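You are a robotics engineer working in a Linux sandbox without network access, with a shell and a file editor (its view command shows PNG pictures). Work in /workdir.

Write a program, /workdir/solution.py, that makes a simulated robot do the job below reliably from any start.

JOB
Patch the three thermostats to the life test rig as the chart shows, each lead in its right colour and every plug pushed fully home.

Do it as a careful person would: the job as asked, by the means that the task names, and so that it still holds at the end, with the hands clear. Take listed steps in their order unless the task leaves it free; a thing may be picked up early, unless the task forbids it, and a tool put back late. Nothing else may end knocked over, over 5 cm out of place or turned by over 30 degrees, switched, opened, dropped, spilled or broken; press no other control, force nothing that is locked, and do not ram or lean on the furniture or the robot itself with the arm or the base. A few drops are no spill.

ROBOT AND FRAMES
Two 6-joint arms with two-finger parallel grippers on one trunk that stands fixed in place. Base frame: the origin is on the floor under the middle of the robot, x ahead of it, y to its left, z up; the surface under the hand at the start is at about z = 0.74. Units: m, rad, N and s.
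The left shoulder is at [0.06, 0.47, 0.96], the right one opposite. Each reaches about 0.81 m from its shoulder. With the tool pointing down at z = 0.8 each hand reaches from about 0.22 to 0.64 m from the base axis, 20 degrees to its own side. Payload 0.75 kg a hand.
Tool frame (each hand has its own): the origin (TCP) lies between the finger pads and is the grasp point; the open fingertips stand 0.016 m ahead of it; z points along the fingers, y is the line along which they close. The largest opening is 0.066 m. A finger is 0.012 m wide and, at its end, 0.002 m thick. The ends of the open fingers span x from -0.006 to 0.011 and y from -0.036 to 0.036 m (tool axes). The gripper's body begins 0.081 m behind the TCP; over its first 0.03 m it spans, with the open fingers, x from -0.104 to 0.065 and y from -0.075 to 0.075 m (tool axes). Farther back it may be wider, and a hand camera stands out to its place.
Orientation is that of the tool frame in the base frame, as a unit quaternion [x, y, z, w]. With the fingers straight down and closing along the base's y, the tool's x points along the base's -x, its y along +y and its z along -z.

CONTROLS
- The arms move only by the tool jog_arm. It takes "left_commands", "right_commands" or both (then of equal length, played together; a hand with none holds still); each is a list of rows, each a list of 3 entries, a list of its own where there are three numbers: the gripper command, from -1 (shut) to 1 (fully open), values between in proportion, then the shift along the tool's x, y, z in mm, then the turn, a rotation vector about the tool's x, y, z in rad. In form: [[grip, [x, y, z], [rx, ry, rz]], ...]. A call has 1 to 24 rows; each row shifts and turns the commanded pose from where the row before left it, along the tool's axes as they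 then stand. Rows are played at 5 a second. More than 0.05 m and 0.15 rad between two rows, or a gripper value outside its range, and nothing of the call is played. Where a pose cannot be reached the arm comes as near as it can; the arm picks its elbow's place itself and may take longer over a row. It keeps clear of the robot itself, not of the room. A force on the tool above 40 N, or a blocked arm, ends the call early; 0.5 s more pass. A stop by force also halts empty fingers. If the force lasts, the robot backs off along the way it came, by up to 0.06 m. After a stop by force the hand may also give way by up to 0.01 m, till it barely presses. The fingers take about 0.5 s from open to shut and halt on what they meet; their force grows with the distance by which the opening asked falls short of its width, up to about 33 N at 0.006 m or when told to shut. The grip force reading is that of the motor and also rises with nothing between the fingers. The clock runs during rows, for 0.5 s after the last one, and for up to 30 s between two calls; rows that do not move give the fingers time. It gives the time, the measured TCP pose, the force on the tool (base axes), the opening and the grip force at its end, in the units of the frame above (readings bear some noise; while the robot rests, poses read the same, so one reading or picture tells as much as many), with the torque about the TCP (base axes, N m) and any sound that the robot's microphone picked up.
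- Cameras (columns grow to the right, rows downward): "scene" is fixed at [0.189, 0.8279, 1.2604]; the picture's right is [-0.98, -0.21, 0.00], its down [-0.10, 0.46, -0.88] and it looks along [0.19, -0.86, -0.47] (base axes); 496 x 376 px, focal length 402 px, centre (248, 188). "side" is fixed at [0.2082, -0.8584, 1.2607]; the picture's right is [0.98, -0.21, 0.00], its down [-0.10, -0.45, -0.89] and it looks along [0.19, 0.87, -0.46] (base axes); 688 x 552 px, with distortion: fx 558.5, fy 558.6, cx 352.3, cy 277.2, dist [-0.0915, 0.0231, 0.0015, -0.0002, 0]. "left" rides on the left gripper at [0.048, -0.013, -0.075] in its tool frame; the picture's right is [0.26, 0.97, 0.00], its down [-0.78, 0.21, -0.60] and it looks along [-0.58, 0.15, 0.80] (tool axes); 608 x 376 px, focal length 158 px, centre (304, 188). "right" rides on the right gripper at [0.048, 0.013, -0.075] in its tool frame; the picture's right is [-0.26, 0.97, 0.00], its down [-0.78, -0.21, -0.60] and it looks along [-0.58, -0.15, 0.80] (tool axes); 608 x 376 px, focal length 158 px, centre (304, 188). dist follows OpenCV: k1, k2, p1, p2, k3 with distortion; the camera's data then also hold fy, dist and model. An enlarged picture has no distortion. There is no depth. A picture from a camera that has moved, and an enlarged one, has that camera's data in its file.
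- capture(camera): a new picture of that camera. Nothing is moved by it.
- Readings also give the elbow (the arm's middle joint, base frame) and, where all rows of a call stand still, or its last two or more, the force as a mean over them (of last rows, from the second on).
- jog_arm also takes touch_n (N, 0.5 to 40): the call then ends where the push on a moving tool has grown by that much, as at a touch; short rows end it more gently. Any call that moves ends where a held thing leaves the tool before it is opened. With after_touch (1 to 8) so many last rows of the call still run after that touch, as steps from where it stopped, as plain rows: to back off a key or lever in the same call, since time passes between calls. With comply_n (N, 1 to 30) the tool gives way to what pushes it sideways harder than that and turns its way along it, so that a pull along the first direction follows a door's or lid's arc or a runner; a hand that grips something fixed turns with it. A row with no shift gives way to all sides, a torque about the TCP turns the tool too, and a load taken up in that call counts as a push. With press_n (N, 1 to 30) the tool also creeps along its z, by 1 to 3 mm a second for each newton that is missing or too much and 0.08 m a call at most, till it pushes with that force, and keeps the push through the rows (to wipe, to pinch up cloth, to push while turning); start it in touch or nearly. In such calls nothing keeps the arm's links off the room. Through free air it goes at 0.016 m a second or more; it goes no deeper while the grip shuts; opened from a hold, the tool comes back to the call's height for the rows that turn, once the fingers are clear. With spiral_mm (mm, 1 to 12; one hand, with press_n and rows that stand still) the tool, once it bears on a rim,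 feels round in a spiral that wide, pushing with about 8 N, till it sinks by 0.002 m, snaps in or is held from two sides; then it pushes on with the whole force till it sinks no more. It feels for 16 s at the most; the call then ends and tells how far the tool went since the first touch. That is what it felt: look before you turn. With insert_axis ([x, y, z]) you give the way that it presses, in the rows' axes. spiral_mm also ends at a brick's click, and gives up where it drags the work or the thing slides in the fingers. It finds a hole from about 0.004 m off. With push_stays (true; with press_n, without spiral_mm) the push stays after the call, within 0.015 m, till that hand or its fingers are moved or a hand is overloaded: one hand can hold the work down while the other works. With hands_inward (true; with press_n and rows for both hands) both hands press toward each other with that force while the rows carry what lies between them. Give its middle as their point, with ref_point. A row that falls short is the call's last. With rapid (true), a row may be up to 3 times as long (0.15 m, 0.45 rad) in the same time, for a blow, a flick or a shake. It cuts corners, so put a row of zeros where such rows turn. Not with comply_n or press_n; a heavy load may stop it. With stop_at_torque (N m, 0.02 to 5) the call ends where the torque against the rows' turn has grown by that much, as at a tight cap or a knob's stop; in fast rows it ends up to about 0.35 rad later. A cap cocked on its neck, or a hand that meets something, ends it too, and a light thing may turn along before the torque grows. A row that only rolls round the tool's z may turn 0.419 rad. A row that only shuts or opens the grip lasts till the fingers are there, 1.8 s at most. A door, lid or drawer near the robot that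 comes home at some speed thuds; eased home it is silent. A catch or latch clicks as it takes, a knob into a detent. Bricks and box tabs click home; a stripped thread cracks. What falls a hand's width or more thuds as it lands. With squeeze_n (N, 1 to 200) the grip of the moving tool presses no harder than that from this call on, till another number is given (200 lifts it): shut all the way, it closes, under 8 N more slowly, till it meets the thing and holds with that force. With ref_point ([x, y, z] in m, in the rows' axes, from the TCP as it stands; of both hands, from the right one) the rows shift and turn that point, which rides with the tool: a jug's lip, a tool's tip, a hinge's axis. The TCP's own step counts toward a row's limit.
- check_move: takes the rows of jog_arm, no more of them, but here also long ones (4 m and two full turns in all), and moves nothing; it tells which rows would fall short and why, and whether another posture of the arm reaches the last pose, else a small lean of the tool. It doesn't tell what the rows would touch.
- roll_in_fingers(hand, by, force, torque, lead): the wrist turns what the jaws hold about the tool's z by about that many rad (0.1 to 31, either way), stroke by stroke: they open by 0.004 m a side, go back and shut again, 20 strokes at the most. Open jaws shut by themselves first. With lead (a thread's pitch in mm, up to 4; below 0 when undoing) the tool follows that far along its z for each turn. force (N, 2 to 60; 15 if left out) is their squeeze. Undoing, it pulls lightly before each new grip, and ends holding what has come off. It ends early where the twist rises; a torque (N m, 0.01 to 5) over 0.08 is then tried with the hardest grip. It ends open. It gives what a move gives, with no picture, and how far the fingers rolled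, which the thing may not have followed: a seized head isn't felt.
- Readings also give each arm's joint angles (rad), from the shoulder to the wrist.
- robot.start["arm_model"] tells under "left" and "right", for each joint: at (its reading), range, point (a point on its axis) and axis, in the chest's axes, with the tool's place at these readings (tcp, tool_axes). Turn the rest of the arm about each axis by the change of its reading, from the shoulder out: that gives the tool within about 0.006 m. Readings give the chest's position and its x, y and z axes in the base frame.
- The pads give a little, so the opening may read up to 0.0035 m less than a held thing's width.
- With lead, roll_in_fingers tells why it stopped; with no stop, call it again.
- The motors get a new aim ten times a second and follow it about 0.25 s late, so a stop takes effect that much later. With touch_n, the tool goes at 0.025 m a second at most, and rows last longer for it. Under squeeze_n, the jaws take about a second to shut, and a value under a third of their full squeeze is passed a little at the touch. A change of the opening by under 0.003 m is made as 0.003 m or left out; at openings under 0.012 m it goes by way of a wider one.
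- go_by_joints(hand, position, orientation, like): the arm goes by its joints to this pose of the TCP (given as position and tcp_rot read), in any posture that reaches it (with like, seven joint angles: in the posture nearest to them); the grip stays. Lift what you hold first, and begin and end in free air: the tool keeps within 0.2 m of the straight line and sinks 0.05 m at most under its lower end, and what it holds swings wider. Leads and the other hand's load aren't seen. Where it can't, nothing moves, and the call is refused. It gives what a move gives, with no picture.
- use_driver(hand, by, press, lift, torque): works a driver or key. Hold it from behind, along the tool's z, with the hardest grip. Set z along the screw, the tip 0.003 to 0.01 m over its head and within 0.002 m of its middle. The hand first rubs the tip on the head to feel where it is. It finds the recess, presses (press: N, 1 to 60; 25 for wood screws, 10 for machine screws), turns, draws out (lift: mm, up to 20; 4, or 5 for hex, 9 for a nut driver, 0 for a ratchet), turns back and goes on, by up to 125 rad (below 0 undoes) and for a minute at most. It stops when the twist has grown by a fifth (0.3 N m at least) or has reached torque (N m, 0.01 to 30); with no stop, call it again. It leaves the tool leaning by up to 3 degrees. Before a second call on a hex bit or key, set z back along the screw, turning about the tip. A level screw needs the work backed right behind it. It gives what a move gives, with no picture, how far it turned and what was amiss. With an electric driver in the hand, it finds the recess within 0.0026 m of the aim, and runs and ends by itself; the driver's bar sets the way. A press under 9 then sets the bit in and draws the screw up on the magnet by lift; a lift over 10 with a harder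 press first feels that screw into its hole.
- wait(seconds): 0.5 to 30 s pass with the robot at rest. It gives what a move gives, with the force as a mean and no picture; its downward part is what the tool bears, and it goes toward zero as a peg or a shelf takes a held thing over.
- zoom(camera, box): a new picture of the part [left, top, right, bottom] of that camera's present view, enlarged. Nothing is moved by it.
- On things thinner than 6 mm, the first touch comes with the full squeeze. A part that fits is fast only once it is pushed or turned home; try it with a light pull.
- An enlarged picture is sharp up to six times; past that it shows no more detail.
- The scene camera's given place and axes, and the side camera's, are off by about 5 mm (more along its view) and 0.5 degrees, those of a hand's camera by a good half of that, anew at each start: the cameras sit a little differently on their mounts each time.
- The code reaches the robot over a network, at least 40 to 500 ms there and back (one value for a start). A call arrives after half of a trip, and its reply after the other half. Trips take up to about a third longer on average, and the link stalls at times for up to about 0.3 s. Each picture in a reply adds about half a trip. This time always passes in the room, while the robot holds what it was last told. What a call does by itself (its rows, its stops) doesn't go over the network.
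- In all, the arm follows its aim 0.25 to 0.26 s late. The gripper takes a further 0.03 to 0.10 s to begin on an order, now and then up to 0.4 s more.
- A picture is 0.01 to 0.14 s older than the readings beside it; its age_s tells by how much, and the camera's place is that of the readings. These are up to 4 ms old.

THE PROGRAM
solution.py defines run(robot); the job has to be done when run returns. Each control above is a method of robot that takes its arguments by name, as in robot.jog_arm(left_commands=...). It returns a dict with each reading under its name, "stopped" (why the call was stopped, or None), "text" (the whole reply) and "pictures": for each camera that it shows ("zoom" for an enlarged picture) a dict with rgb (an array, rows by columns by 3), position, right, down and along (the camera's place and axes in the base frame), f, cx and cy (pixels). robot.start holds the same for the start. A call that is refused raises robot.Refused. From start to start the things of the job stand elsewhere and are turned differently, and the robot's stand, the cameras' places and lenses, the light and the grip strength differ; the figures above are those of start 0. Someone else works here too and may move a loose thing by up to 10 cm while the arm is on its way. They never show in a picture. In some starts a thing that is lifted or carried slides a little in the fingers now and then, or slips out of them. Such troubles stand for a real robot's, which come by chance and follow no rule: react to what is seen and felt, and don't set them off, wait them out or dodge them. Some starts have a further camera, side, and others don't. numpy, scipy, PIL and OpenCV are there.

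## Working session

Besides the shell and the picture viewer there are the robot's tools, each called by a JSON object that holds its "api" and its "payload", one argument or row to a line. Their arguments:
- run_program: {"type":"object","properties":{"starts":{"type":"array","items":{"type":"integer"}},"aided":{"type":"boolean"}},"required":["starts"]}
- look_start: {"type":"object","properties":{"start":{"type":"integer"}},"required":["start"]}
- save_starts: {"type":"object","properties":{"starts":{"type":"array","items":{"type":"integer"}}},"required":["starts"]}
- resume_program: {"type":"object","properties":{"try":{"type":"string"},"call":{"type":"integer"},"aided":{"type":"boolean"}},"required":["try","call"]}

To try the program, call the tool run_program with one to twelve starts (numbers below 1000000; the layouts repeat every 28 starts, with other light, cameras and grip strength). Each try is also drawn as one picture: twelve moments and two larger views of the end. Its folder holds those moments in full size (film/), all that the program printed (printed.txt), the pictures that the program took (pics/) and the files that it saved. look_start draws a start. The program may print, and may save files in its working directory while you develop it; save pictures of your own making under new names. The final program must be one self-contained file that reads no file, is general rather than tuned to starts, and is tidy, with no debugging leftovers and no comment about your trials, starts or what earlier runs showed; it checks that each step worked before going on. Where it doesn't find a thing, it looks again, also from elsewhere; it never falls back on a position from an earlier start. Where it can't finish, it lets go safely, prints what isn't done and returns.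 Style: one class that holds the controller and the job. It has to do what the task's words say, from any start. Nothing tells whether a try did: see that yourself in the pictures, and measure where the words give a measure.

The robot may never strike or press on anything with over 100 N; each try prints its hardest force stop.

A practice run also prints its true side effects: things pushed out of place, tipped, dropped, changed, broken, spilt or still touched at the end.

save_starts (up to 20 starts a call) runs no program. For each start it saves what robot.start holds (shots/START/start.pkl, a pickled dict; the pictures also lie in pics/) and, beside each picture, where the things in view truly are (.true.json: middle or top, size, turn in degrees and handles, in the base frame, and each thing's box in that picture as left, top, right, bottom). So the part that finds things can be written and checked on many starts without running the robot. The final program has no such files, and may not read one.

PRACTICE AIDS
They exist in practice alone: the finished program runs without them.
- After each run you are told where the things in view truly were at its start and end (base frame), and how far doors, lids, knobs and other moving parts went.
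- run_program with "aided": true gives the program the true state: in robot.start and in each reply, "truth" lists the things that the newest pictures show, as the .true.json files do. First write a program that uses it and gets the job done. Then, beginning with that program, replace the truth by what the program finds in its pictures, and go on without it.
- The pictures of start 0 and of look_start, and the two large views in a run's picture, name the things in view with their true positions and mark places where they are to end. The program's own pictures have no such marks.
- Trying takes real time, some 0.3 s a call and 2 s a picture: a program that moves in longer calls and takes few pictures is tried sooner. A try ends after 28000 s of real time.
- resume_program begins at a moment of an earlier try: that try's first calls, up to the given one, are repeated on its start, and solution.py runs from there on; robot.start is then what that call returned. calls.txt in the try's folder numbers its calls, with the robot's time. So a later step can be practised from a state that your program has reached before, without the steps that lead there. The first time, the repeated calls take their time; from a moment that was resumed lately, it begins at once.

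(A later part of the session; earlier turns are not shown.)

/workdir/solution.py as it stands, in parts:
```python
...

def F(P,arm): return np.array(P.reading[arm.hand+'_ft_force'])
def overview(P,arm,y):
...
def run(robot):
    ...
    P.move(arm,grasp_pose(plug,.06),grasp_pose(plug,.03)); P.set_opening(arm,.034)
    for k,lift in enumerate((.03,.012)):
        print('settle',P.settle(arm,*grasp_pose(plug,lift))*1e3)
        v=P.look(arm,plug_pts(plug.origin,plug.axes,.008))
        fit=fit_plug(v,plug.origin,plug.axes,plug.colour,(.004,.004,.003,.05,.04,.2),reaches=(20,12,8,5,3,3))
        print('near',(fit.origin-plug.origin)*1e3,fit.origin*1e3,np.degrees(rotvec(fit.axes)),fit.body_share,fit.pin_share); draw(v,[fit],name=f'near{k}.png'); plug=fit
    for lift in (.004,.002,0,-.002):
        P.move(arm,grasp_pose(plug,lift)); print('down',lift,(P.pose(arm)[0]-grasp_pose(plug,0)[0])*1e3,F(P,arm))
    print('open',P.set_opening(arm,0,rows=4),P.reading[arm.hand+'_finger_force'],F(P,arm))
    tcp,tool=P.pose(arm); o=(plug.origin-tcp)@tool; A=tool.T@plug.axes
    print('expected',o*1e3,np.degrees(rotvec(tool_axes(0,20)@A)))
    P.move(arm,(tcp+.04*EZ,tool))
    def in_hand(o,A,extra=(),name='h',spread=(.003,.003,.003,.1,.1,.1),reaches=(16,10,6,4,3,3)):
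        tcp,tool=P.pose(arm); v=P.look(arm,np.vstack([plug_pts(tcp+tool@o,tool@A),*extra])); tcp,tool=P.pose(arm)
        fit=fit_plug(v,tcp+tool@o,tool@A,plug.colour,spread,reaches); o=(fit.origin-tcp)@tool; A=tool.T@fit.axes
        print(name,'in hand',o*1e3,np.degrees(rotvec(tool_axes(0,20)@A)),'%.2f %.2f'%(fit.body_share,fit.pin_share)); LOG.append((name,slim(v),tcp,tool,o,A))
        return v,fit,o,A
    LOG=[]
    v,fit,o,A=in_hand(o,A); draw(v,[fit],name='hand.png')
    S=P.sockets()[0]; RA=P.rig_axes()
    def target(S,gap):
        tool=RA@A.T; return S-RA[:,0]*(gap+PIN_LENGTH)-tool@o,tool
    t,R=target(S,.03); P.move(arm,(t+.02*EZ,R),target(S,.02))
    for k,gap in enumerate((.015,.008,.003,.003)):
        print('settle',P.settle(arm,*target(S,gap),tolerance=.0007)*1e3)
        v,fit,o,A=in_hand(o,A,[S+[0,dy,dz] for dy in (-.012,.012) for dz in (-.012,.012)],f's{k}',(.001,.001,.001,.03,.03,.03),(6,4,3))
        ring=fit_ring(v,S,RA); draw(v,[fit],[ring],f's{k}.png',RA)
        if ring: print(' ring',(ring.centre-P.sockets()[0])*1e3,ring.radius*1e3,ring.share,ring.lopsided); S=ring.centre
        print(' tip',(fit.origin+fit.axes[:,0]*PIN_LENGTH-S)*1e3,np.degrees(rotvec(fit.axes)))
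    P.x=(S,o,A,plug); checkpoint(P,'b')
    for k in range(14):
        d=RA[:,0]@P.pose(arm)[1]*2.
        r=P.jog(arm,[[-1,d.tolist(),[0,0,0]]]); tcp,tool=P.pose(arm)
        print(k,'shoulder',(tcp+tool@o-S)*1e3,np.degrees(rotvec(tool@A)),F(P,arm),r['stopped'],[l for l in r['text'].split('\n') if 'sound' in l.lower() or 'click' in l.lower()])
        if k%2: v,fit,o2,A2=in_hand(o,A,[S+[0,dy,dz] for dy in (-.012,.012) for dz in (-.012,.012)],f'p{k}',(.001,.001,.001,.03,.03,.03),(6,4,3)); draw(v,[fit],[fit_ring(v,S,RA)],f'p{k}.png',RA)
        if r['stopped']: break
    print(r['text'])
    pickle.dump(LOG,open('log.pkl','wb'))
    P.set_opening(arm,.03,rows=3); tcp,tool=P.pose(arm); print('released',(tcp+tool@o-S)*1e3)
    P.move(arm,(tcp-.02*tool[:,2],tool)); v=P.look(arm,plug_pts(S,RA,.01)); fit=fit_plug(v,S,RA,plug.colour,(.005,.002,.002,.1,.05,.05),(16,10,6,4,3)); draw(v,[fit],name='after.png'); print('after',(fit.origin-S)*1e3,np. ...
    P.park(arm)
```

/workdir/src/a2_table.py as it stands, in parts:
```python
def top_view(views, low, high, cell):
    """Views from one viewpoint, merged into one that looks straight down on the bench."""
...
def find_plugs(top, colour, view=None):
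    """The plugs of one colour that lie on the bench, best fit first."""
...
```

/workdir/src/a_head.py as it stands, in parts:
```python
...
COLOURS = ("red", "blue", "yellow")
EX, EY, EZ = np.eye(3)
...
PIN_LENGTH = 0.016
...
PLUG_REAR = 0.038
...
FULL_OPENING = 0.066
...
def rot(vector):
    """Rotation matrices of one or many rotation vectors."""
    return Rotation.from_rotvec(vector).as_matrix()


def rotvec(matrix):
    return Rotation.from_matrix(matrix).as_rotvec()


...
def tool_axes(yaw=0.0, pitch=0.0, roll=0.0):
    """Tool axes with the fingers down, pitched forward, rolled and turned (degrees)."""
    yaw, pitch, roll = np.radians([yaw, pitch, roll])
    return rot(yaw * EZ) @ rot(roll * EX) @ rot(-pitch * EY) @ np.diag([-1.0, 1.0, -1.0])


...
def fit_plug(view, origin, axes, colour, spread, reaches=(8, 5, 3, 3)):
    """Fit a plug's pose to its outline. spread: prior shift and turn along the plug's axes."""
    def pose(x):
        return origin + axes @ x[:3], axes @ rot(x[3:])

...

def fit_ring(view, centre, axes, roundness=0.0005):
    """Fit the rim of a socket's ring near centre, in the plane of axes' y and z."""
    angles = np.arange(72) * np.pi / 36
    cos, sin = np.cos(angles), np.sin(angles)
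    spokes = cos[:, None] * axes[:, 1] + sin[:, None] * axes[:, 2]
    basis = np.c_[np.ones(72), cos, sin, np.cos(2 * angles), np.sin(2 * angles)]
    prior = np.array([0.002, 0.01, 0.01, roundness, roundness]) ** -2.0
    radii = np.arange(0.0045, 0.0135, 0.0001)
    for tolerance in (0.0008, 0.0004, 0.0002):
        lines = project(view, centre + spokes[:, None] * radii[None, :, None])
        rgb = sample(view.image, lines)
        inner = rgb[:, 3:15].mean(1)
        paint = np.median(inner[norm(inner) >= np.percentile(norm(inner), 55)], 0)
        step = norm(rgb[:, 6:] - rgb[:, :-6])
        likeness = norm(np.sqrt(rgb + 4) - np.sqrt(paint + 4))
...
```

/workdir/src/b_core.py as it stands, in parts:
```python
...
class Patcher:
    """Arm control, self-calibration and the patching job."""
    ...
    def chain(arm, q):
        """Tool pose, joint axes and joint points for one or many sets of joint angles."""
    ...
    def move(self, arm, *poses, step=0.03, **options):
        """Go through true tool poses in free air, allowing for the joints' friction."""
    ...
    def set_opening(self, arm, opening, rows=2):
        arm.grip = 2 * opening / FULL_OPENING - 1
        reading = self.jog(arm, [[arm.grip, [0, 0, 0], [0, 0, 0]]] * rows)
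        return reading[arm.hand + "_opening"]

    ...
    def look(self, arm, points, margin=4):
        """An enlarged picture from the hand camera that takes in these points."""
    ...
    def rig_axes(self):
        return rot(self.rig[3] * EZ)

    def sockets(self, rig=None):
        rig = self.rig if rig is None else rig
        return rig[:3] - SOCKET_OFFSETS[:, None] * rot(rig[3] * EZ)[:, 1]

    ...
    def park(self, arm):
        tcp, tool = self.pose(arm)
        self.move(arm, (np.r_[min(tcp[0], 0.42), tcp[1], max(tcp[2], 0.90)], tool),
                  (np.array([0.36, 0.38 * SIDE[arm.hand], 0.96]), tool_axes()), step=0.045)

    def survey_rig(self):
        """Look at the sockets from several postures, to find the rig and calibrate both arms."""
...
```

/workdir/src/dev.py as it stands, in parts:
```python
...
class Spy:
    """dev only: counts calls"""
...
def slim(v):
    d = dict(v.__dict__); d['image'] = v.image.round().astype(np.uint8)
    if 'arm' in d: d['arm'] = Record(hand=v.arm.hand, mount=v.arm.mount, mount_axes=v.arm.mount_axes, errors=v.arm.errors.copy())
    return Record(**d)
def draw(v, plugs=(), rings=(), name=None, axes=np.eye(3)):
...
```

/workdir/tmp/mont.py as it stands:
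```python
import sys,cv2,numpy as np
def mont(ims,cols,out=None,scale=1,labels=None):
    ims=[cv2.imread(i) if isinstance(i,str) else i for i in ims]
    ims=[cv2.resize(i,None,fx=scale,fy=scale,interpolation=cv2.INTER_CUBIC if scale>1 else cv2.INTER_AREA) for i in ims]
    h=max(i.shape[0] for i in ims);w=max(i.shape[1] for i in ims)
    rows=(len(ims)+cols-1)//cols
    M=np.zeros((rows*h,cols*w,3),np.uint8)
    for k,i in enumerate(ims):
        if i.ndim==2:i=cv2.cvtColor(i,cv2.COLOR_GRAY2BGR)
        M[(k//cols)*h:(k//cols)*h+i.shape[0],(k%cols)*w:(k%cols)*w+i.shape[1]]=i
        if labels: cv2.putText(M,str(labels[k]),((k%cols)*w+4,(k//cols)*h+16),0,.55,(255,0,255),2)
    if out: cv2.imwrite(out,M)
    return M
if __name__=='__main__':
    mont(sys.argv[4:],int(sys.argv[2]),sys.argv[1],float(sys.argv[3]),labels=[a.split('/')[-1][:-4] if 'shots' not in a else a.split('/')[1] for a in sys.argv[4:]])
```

View /workdir/tmp/a.png

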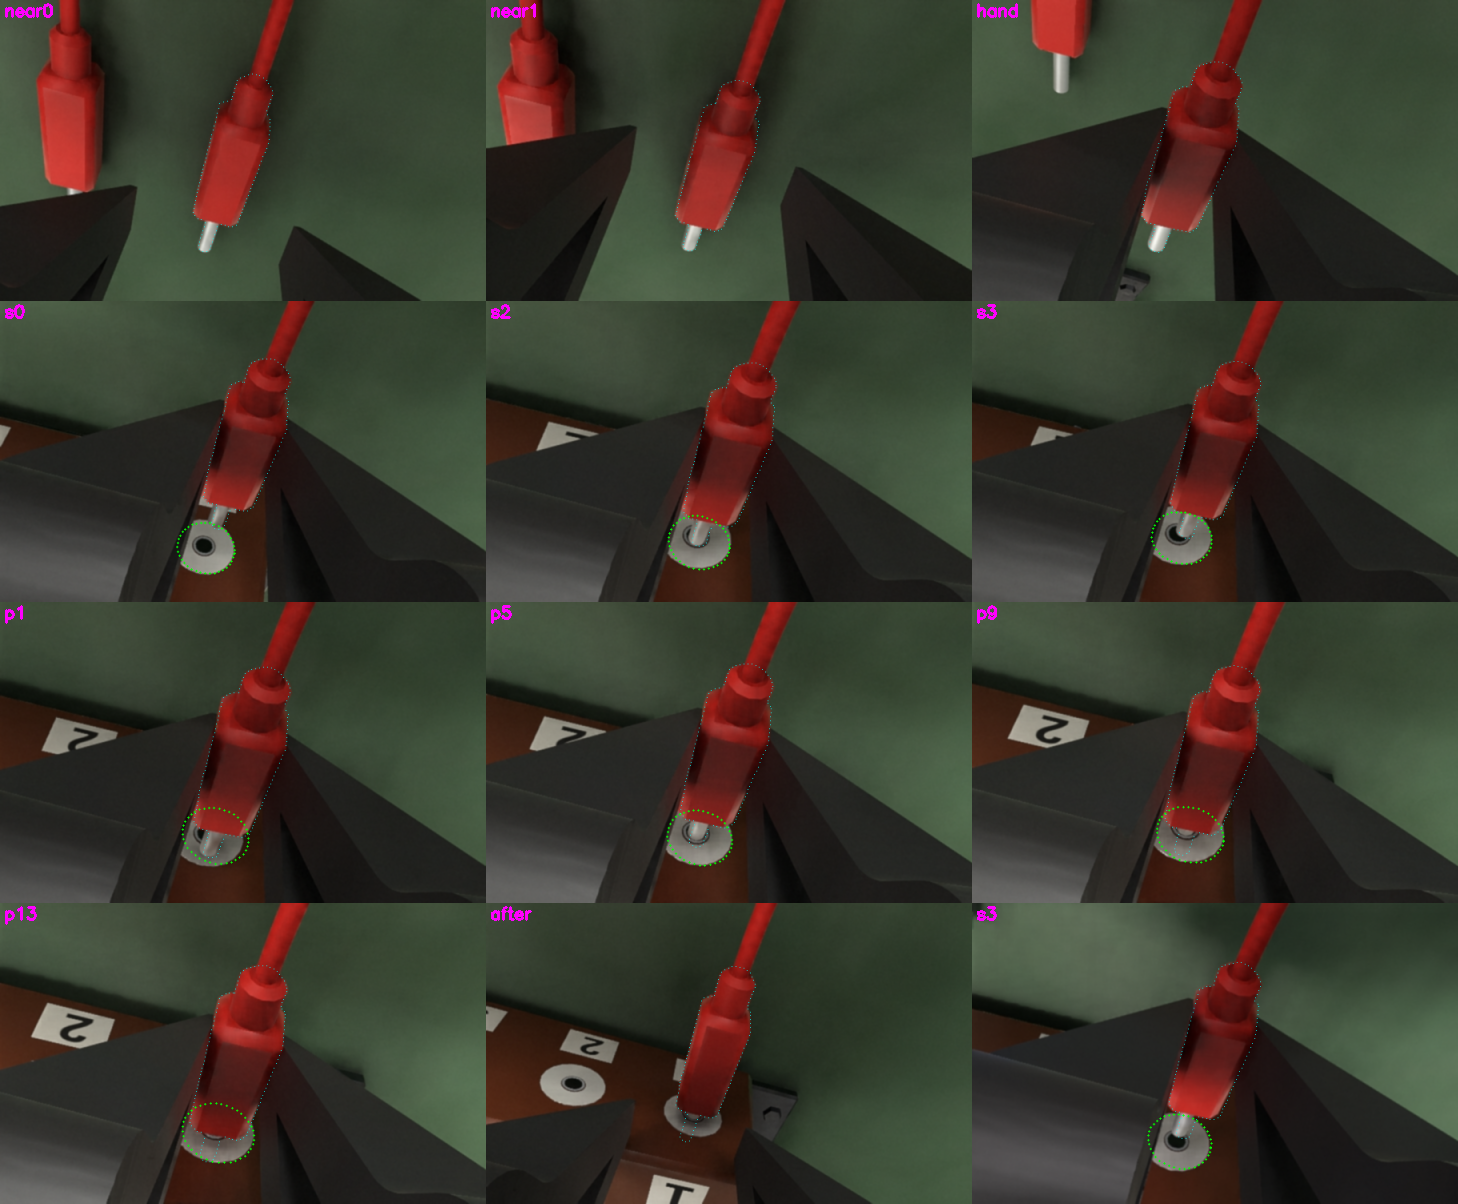

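```bash
cd /workdir; python3 - <<'E'
s=open('/workdir/src/a_head.py').read()
s=s.replace("def fit_ring(view, centre, axes, roundness=0.0005):","def fit_ring(view, centre, axes, slack=1.0):")
s=s.replace("prior = np.array([0.002, 0.01, 0.01, roundness, roundness]) ** -2.0","prior = np.array([0.002 * slack, 0.01, 0.01, 0.0005 * slack, 0.0005 * slack]) ** -2.0")
open('/workdir/src/a_head.py','w').write(s)
E
cat > src/x4.py <<'E'

def F(P,arm): return np.array(P.reading[arm.hand+'_ft_force'])
def overview(P,arm,y):
    views=[]; eye=np.array([.30,y,1.04])
    for pitch in (-5,24):
        tool=tool_axes(0,pitch); P.move(arm,(eye-tool@arm.mount,tool),step=.045); P.set_opening(arm,FULL_OPENING,rows=1)
        pts=[eye+.3*np.array([np.tan(np.radians(pitch+a)),dy,-1]) for a in (-12,21) for dy in (-.8,.8)]
        views.append(P.look(arm,pts))
    return views,top_view(views,(.18,y-.28),(.63,y+.28),.0008)
def plug_pts(o,A,pad=.004):
    return np.array([[x,y,z] for x in (PIN_LENGTH+pad,-PLUG_REAR-pad) for y in (-.006-pad,.006+pad) for z in (-.006,.006)])@A.T+o
JL=[]; LOG=[]
class Dev(Patcher):
    def jog(self,arm,rows,aim=None,**o):
        at,turned=self.chain(arm,arm.q+arm.lead)[:2]
        r=Patcher.jog(self,arm,rows,aim,**o)
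        JL.append((arm.hand,arm.q.copy(),rows,o,r['stopped'],np.array(r[arm.hand+'_ft_force']),np.array(r[arm.hand+'_moment']),arm.lead.copy(),r['text'] if o or r['stopped'] else ''))
        return r
def one(P,arm,plug,index):
    n=f'i{index}_'
    def grasp_pose(plug,lift):
        yaw=np.degrees(np.arctan2(plug.axes[1,0],plug.axes[0,0])); tool=tool_axes(yaw,20)
        g=plug.origin-plug.axes[:,0]*.018; g[2]=P.rig[2]-.030
        return g-tool[:,2]*.0125+lift*EZ,tool
    P.move(arm,grasp_pose(plug,.07),grasp_pose(plug,.025)); P.set_opening(arm,.030)
    v=P.look(arm,plug_pts(plug.origin,plug.axes,.008))
    fit=fit_plug(v,plug.origin,plug.axes,plug.colour,(.004,.004,.003,.05,.04,.2),reaches=(20,12,8,5,3,3))
    print('near',(fit.origin-plug.origin)*1e3,fit.origin*1e3,np.degrees(rotvec(fit.axes)),'%.2f %.2f'%(fit.body_share,fit.pin_share)); draw(v,[fit],name=n+'near.png'); plug=fit
    for lift in (.010,0):
        P.move(arm,grasp_pose(plug,lift)); print(' down',lift,(P.pose(arm)[0]-grasp_pose(plug,0)[0])*1e3,F(P,arm))
    print(' open',P.set_opening(arm,0,rows=1),P.reading[arm.hand+'_finger_force'],F(P,arm))
    tcp,tool=P.pose(arm); o=(plug.origin-tcp)@tool; A=tool.T@plug.axes
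    print(' expected',o*1e3,np.degrees(rotvec(tool_axes(0,20)@A))); o[1]=0
    P.move(arm,(tcp+.05*EZ,tool))
    def in_hand(o,A,extra=(),name='h',spread=(.003,.003,.003,.1,.1,.1),reaches=(16,10,6,4,3,3)):
        tcp,tool=P.pose(arm); v=P.look(arm,np.vstack([plug_pts(tcp+tool@o,tool@A),*extra])); tcp,tool=P.pose(arm)
        fit=fit_plug(v,tcp+tool@o,tool@A,plug.colour,spread,reaches); o=(fit.origin-tcp)@tool; A=tool.T@fit.axes
        print(' ',name,'in hand',o*1e3,np.degrees(rotvec(tool_axes(0,20)@A)),'%.2f %.2f'%(fit.body_share,fit.pin_share),'shoulder',(fit.origin-S)*1e3,np.degrees(rotvec(fit.axes))); LOG.append((n+name,slim(v),tcp,tool,o,A,S,plug.colour))
        return v,fit,o,A
    S=P.sockets()[index]; RA=P.rig_axes(); ringpts=[S+[0,dy,dz] for dy in (-.012,.012) for dz in (-.012,.012)]
    v,fit,o,A=in_hand(o,A); draw(v,[fit],name=n+'hand.png')
    roll=rot(-np.radians(np.interp(S[1],[0,.22],[27,0]))*EX)
    def target(S,gap):
        tool=RA@roll@A.T; return S-RA[:,0]*(gap+PIN_LENGTH)-tool@o,tool
    t,R=target(S,.035); P.move(arm,(t+.02*EZ,R),target(S,.032),target(S,.018))
    v,fit,o,A=in_hand(o,A,ringpts,'s',(.001,.001,.001,.03,.03,.03),(6,4,3))
    ring=fit_ring(v,S,RA,.05); draw(v,[fit],[ring],n+'s.png',RA)
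    if ring: print('  ring',(ring.centre-S)*1e3,'%.2f %.2f'%(ring.share,ring.lopsided)); S=ring.centre
    def tip():
        tcp,tool=P.pose(arm); return (tcp+tool@(o+A[:,0]*PIN_LENGTH)-S)*1e3
    for gap in (.009,.002):
        P.move(arm,target(S,gap),step=.005); print('  tip',tip())
    t0=P.reading['t']
    r=P.jog(arm,[[-1,[0,0,0],[0,0,0]]]*2,press_n=25,spiral_mm=4,insert_axis=A[:,0].tolist())
    print('  spiral',tip(),F(P,arm),'%.1f s'%(r['t']-t0),r['stopped'],[l for l in r['text'].split('\n') if not l.startswith(('left','right','chest','t:','stops'))])
    v,fit,o,A=in_hand(o,A,ringpts,'p',(.002,.001,.002,.03,.06,.03),(12,8,6,4,3)); draw(v,[fit],[fit_ring(v,S,RA,.05)],n+'p.png',RA)
    arm.lead[:]=0
    P.set_opening(arm,.028,rows=1); print('  released',tip(),F(P,arm)); tcp,tool=P.pose(arm)
    P.move(arm,(tcp-.025*tool[:,2],tool)); P.set_opening(arm,.04,rows=1); v=P.look(arm,plug_pts(S,RA,.01)); LOG.append((n+'after',slim(v),tcp,tool,o,A,S,plug.colour))
    fit=fit_plug(v,S,RA@roll,plug.colour,(.005,.002,.002,.1,.05,.05),(16,10,6,4,3)); draw(v,[fit],name=n+'after.png')
    if fit: print('  after',(fit.origin-S)*1e3,np.degrees(rotvec(fit.axes)),'%.2f'%fit.body_share)
    P.move(arm,(tcp-.07*tool[:,2],tool))
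def run(robot):
    robot=Spy(robot); P=Dev(robot); t0=time.time()
    print('miss',P.survey_rig()*1e3,len(P.ring_sightings),P.rig*1e3,time.time()-t0)
    arm=P.arms['left']
    for index in range(7):
        views,top=overview(P,arm,.25)
        plugs=[p for c in COLOURS for p in find_plugs(top,c) if p.origin[0]<P.rig[0]-.025 and p.pin_share>.4]
        plug=max(plugs,key=lambda p:p.origin[1])
        try: one(P,arm,plug,index)
        except Exception as e: print('failed',repr(e)); P.set_opening(arm,.03); P.park(arm)
        pickle.dump((JL,LOG,P.arms),open('log.pkl','wb'))
    P.park(arm)
E
cat src/a_head.py src/a2_table.py src/b_core.py src/dev.py src/x4.py > solution.py; python3 -c "import solution"; python3 tmp/mont.py tmp/a.png 2 1 runs/009_start8/top_{0.28,-0.05}.png runs/009_start13/top_{0.05,-0.28}.png
```

```text
(no output)
```

{"api": "run_program", "payload": {
  "starts": [0,8,13]
}}

```text
start 0: the program ran to its end; ended at 313 s after 227 calls; force stops 7, the hardest at 45 N; side effects: none; picture: runs/010_start0/film.png
truly, at the start (base frame, m): red test lead middle [0.367, 0.401, 0.743]; red test plug middle [0.465, 0.383, 0.746], turned -111.0 degrees; red test plug middle [0.452, 0.348, 0.746], turned -111.0 degrees; blue test lead middle [0.304, 0.297, 0.743]; blue test plug middle [0.402, 0.276, 0.746], turned -113.0 degrees; blue test plug middle [0.387, 0.241, 0.746], turned -113.0 degrees; yellow test lead middle [0.381, 0.224, 0.743]; yellow test plug middle [0.478, 0.238, 0.746], turned -123.0 degrees; yellow test plug middle [0.457, 0.206, 0.746], turned -123.0 degrees; red test lead middle [0.358, 0.03, 0.743]; red test plug middle [0.456, 0.009, 0.746], turned -113.0 degrees; red test plug middle [0.441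, -0.026, 0.746], turned -113.0 degrees; blue test lead middle [0.306, -0.079, 0.743]; blue test plug middle [0.406, -0.068, 0.746], turned -95.0 degrees; blue test plug middle [0.403, -0.106, 0.746], turned -95.0 degrees; yellow test lead middle [0.368, 0.139, 0.743]
truly, at the end (base frame, m): red test lead middle [0.391, 0.325, 0.743]; red test plug middle [0.489, 0.317, 0.746], turned -106.0 degrees; red test plug middle [0.486, 0.3, 0.746], turned -93.0 degrees; blue test lead middle [0.468, 0.152, 0.784]; blue test plug middle [0.503, 0.228, 0.776], turned -89.0 degrees; blue test plug middle [0.501, 0.192, 0.776], turned -89.0 degrees; yellow test lead middle [0.421, 0.058, 0.752]; yellow test plug middle [0.506, 0.12, 0.753], turned -69.0 degrees; yellow test plug middle [0.489, 0.086, 0.748], turned -94.0 degrees; red test lead middle [0.358, 0.03, 0.743]; red test plug middle [0.456, 0.009, 0.746], turned -113.0 degrees; red test plug middle [0.441, -0.026, 0.746], turned -113.0 degrees; blue test lead middle [0.306, -0.079, 0.743]; blue test plug middle [0.406, -0.068, 0.746], turned -95.0 degrees; blue test plug middle [0.403, -0.106, 0.746], turned -95.0 degrees; yellow test lead middle [0.367, 0.137, 0.743]
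  1.70  0.50]
  after [-3.48 -0.06  0.24] [-3.66 -0.21 -0.54] 0.77
near [-0.19  0.77  1.80] [494.01 236.14 747.51] [ -0.27  -0.39 -32.68] 0.85 0.59
 down 0.01 [ 0.94 -1.83 11.94] [ 0.40 -1.80  3.60]
 down 0 [ 0.99 -0.25  0.93] [ 0.60 -3.60  4.00]
 open 0.0108 33.4 [ 1.00 -2.90  8.00]
 expected [-16.44   1.05  18.40] [-0.32 -0.21  0.38]
  h in hand [-16.02   1.72  24.10] [-0.94 10.15  0.21] 0.51 0.00 shoulder [-35.40  81.49  -3.63] [  2.58  12.52 -32.64]
  s in hand [-14.85   0.77  25.00] [-1.06 13.76 -1.60] 0.24 0.11 shoulder [-32.40  80.29   0.80] [-3.22  5.50  7.51]
  ring [-0.00  0.28  0.43] 0.61 0.49
  tip [-15.20  83.84  -2.91]
  tip [-8.48 48.97 -4.85]
  spiral [-2.16 50.63 -7.88] [-2.50  1.00  1.90] 4.9 s stopped in row 2 (left hand): the force on the tool passed its limit at 40 N (the readings are from after the stop); the commanded pose is now the measured one ['the left tool went since the first touch: [0.0067, 0.0024, -0.001]', 'stopped in row 2 (left hand): the force on the tool passed its limit at 40 N (the readings are from after the stop); the commanded pose is now the measured one']
  p in hand [-13.17   0.75  26.05] [ 0.16 17.35 -2.03] 0.41 0.00 shoulder [-18.41  49.21  -8.27] [-2.23  8.32  3.26]
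  released [ -3.94  56.37 -10.16] [-3.80  2.30  7.30]
near [0.47 1.59 1.54] [473.42 205.51 747.55] [ -0.16  -0.34 -17.61] 0.81 0.58
 down 0.01 [-0.26  1.25  9.94] [-2.90  1.00  2.80]
 down 0 [0.44 0.75 0.55] [-2.80  3.90  3.70]
 open 0.0124 30.0 [-5.20  4.30  2.30]
 expected [-15.36  -0.10  17.99] [-0.19 -0.13  0.18]
  h in hand [-17.05  -1.52  17.84] [ 0.32  0.33 -6.75] 0.05 0.39 shoulder [-53.03 104.70  11.73] [  0.52   1.13 -24.67]
  s in hand [-18.34  -1.26  18.78] [ 3.16 -0.89 -5.31] 0.09 0.13 shoulder [-25.35   0.61   8.84] [-12.46  -2.05   2.19]
  ring [ 0.01 -2.09 -0.19] 0.07 0.94
  tip [-8.68  0.35  1.76]
  tip [-2.49  0.36 -0.66]
  spiral [12.89 -5.08 -4.76] [ 5.50 -5.00  2.40] 11.7 s stopped in row 2 (left hand): the force on the tool passed its limit at 40 N (the readings are from after the stop); the commanded pose is now the measured one ['the left tool went since the first touch: [0.0019, -0.0029, 0.0004]', 'stopped in row 2 (left hand): the force on the tool passed its limit at 40 N (the readings are from after the stop); the commanded pose is now the measured one']
  p in hand [-18.94  -1.17  20.83] [ 4.09  0.76 -5.26] 0.11 0.29 shoulder [-1.93 -5.32 -5.06] [-12.41   6.01  -1.79]
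  released [10.32 -9.47 -6.95] [ 1.60 -3.30 -0.10]

start 8: the program ran to its end; ended at 289 s after 227 calls; force stops 5, the hardest at 40 N; side effects: none; picture: runs/010_start8/film.png
truly, at the start (base frame, m): red test lead middle [0.351, 0.362, 0.743]; red test plug middle [0.443, 0.403, 0.746], turned -77.0 degrees; red test plug middle [0.452, 0.366, 0.746], turned -77.0 degrees; blue test lead middle [0.371, 0.253, 0.743]; blue test plug middle [0.455, 0.31, 0.746], turned -67.0 degrees; blue test plug middle [0.469, 0.275, 0.746], turned -66.0 degrees; yellow test lead middle [0.326, 0.2, 0.744]; yellow test plug middle [0.422, 0.231, 0.746], turned -81.0 degrees; yellow test plug middle [0.425, 0.193, 0.746], turned -84.0 degrees; red test lead middle [0.361, 0.029, 0.743]; red test plug middle [0.458, 0.067, 0.746], turned -73.0 degrees; red test plug middle [0.456, 0.029, 0.746], turned -74.0 degrees; blue test lead middle [0.364, -0.027, 0.743]; blue test plug middle [0.462, -0.012, 0.746], turned -91.0 degrees; blue test plug middle [0.463, -0.05, 0.746], turned -93.0 degrees; yellow test lead middle [0.469, 0.219, 0.744]
truly, at the end (base frame, m): red test lead middle [0.457, 0.376, 0.76]; red test plug middle [0.554, 0.394, 0.776], turned -90.0 degrees; red test plug middle [0.554, 0.358, 0.776], turned -90.0 degrees; blue test lead middle [0.447, 0.315, 0.751]; blue test plug middle [0.55, 0.322, 0.776], turned -90.0 degrees; blue test plug middle [0.538, 0.279, 0.746], turned -97.0 degrees; yellow test lead middle [0.49, 0.209, 0.787]; yellow test plug middle [0.553, 0.242, 0.776], turned -90.0 degrees; yellow test plug middle [0.544, 0.128, 0.75], turned -132.0 degrees; red test lead middle [0.361, 0.029, 0.743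]; red test plug middle [0.458, 0.067, 0.746], turned -73.0 degrees; red test plug middle [0.456, 0.029, 0.746], turned -74.0 degrees; blue test lead middle [0.364, -0.027, 0.743]; blue test plug middle [0.462, -0.012, 0.746], turned -91.0 degrees; blue test plug middle [0.463, -0.05, 0.746], turned -93.0 degrees; yellow test lead middle [0.503, 0.176, 0.751]
7  0.63] [ 0.00 -0.20  0.40]
  after [-0.39 -0.21  0.73] [-0.23 -0.11  0.44] 0.74
near [-3.18  1.04  3.30] [526.46 213.57 749.19] [ -0.42   0.45 -35.20] 0.78 0.44
 down 0.01 [ 5.31  6.72 12.09] [-0.30  2.10  5.30]
 down 0 [5.65 6.05 1.35] [2.00 4.20 5.00]
 open 0.0109 33.0 [2.80 6.00 5.70]
 expected [-16.52 -16.75  17.77] [-1.16  0.88 -1.61]
  h in hand [-15.54  -0.40  18.26] [-0.47 -0.76  1.33] 0.47 0.15 shoulder [-38.96  19.75   0.13] [  0.27   1.06 -33.50]
  s in hand [-15.80  -0.23  18.41] [ 0.27 -1.63  1.37] 0.57 0.48 shoulder [-34.52 -13.24  17.46] [-2.18 -2.57 -1.11]
  ring [0.00 0.28 0.38] 0.31 0.85
  tip [-10.47  -7.17   0.43]
  tip [-3.04  0.08 -0.04]
  spiral [12.91 -0.45 -4.64] [-0.90  0.60  1.40] 3.8 s stopped in row 2 (left hand): it sank and bears again, or is held from two sides; the commanded pose is now the measured one ['the left tool went since the first touch: [0.0084, -0.0005, -0.0022]', 'stopped in row 2 (left hand): it sank and bears again, or is held from two sides; the commanded pose is now the measured one']
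  p in hand [-15.39  -0.30  14.84] [ 0.61 -7.52  1.81] 0.54 0.00 shoulder [-3.88 -0.04 -0.01] [-0.60 -2.35  0.10]
  released [11.76 -0.90  0.61] [ 3.60 -2.40  0.30]
  after [-4.52 -0.50  0.85] [ 0.94  0.93 -0.41] 0.58
near [-0.75  2.27  3.44] [432.30  80.90 749.20] [  -0.27   -0.19 -105.82] 0.88 0.79
 down 0.01 [-1.30 -0.07  9.61] [ 0.90 -2.00  2.90]
 down 0 [-1.88  1.37 -0.65] [-7.20  4.60  6.20]
 open 0.0109 33.2 [-6.30  4.30  5.70]
 expected [-18.43   1.23  17.63] [ 0.36 -0.15 -0.08]
  h in hand [-18.39  -0.52  18.25] [ 2.03 -0.97  0.84] 0.51 0.56 shoulder [-130.70  -61.53   14.35] [   0.17   -2.10 -104.51]
  s in hand [-18.48  -0.63  18.57] [ 1.64 -1.25  0.38] 0.62 0.32 shoulder [-34.61   0.30   4.60] [-10.42  -0.67  -0.70]
  ring [-0.00 -0.03  0.41] 0.74 0.26
  tip [-10.75  -0.01   1.21]
  tip [-1.56 -0.72 -0.55]
  spiral [ 1.34 -9.29 -3.40] [ 5.30 -4.00 -0.20] 13.8 s stopped in row 2 (left hand): the force on the tool passed its limit at 40 N (the readings are from after the stop); the commanded pose is now the measured one ['the left tool went since the first touch: [0.0023, -0.0027, 0.0043]', 'stopped in row 2 (left hand): the force on the tool passed its limit at 40 N (the readings are from after the stop); the commanded pose is now the measured one']
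  p in hand [-17.38  -0.47  17.58] [ 1.31 -1.46  1.05] 0.55 0.61 shoulder [-14.95  -8.03  -1.11] [-8.31  6.07 -2.15]
  released [ 0.32 -8.82 -2.73] [ 4.60 -3.10 -0.30]

start 13: the program crashed; ended at 322 s after 198 calls; force stops 3, the hardest at 54 N; side effects: none; picture: runs/010_start13/film.png
truly, at the start (base frame, m): red test lead middle [0.284, 0.312, 0.743]; red test plug middle [0.382, 0.293, 0.746], turned -112.0 degrees; red test plug middle [0.368, 0.258, 0.746], turned -112.0 degrees; blue test lead middle [0.362, 0.219, 0.743]; blue test plug middle [0.461, 0.233, 0.746], turned -93.0 degrees; blue test plug middle [0.459, 0.195, 0.746], turned -93.0 degrees; yellow test lead middle [0.35, 0.119, 0.743]; yellow test plug middle [0.448, 0.136, 0.746], turned -91.0 degrees; yellow test plug middle [0.448, 0.098, 0.746], turned -91.0 degrees; red test lead middle [0.284, -0.032, 0.743]; red test plug middle [0.384, -0.024, 0.746], turned -96.0 degrees; red test plug middle [0.379, -0.061, 0.746], turned -96.0 degrees; blue test lead middle [0.338, -0.081, 0.744]; blue test plug middle [0.436, -0.103, 0.746], turned -114.0 degrees; blue test plug middle [0.421, -0.138, 0.746], turned -114.0 degrees; yellow test lead middle [0.381, 0.014, 0.743]
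truly, at the end (base frame, m): red test lead middle [0.393, 0.286, 0.75]; red test plug middle [0.495, 0.295, 0.775], turned -93.0 degrees; red test plug middle [0.485, 0.274, 0.746], turned -79.0 degrees; blue test lead middle [0.398, 0.226, 0.75]; blue test plug middle [0.504, 0.222, 0.776], turned -91.0 degrees; blue test plug middle [0.479, 0.185, 0.746], turned -99.0 degrees; yellow test lead middle [0.403, 0.123, 0.758]; yellow test plug middle [0.5, 0.142, 0.775], turned -90.0 degrees; yellow test plug middle [0.499, 0.106, 0.775], turned -90.0 degrees; red test lead middle [0.284, -0.032, 0.743]; red test plug middle [0.384, -0.024, 0.746], turned -96.0 degrees; red test plug middle [0.379, -0.061, 0.746], turned -96.0 degrees; blue test lead middle [0.338, -0.081, 0.744]; blue test plug middle [0.436, -0.103, 0.746], turned -114.0 degrees; blue test plug middle [0.421, -0.138, 0.746], turned -114.0 degrees; yellow test lead middle [0.381, 0.014, 0.743]
nd [-14.13   0.35  22.14] [ 2.16 -2.01 -0.03] 0.62 0.41 shoulder [-55.45  -6.18  14.44] [ 1.62 -1.82 -0.88]
  s in hand [-14.43   0.49  22.50] [ 2.83 -2.69  0.02] 0.52 0.42 shoulder [-34.31   0.26   2.10] [-8.93 -0.99 -0.22]
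  ring [-0.00 -0.22  0.09] 0.67 0.41
  tip [-9.65 -0.53 -0.51]
  tip [-1.28 -1.20  0.61]
  spiral [14.03 -1.74 -7.50] [ 2.40 -0.70  2.30] 5.3 s stopped in row 2 (left hand): it sank and bears again, or is held from two sides; the commanded pose is now the measured one ['the left tool went since the first touch: [0.0116, -0.0005, -0.004]', 'stopped in row 2 (left hand): it sank and bears again, or is held from two sides; the commanded pose is now the measured one']
  p in hand [-13.08   0.12  16.47] [ 0.65 -9.58  1.07] 0.64 0.06 shoulder [-4.37 -0.06 -0.47] [-10.16  -2.73   0.03]
  released [11.49 -0.50  0.03] [-3.40  2.20  0.60]
  after [-4.93  0.09 -0.02] [-10.19  -1.82   0.08] 0.88
near [-1.92  0.40  1.47] [458.05  93.64 747.15] [ -0.19  -0.64 -12.82] 0.87 0.63
 down 0.01 [ 0.18 -0.24  9.48] [-3.10  5.00  2.60]
 down 0 [ 0.65 -1.81  3.09] [-0.80  1.90  3.80]
 open 0.0109 28.7 [-1.60  1.90  4.90]
 expected [-14.42   2.79  20.66] [ 0.36 -0.08  0.03]
  h in hand [-15.61   0.78  22.90] [ 5.64 -1.68  0.77] 0.55 0.41 shoulder [-53.29 -14.91  15.11] [  4.95  -2.26 -11.97]
  s in hand [-15.65   0.65  22.92] [ 5.75 -1.64  0.44] 0.61 0.48 shoulder [-32.10  -0.75   3.13] [-14.65  -0.30  -0.60]
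  ring [ 0.00  0.01 -0.11] 0.68 0.35
  tip [-9.38 -1.26 -0.33]
  tip [-2.94 -0.23  0.26]
  spiral [13.36 -2.61 -6.62] [2.30 0.20 3.50] 5.4 s stopped in row 2 (left hand): it sank and bears again, or is held from two sides; the commanded pose is now the measured one ['the left tool went since the first touch: [0.0079, -0.0012, -0.003]', 'stopped in row 2 (left hand): it sank and bears again, or is held from two sides; the commanded pose is now the measured one']
  p in hand [-14.99   0.47  17.45] [ 3.26 -8.86  1.73] 0.52 0.12 shoulder [-4.62 -0.19 -0.30] [-14.93  -3.10   0.85]
  released [13.52 -0.25  0.98] [ 4.20 -2.30  0.10]
  after [-4.73  0.08  1.31] [-14.38   1.84   0.22] 0.62
Traceback (most recent call last):
  File "solution.py", line 671, in run
    plug=max(plugs,key=lambda p:p.origin[1])
ValueError: max() iterable argument is empty
```

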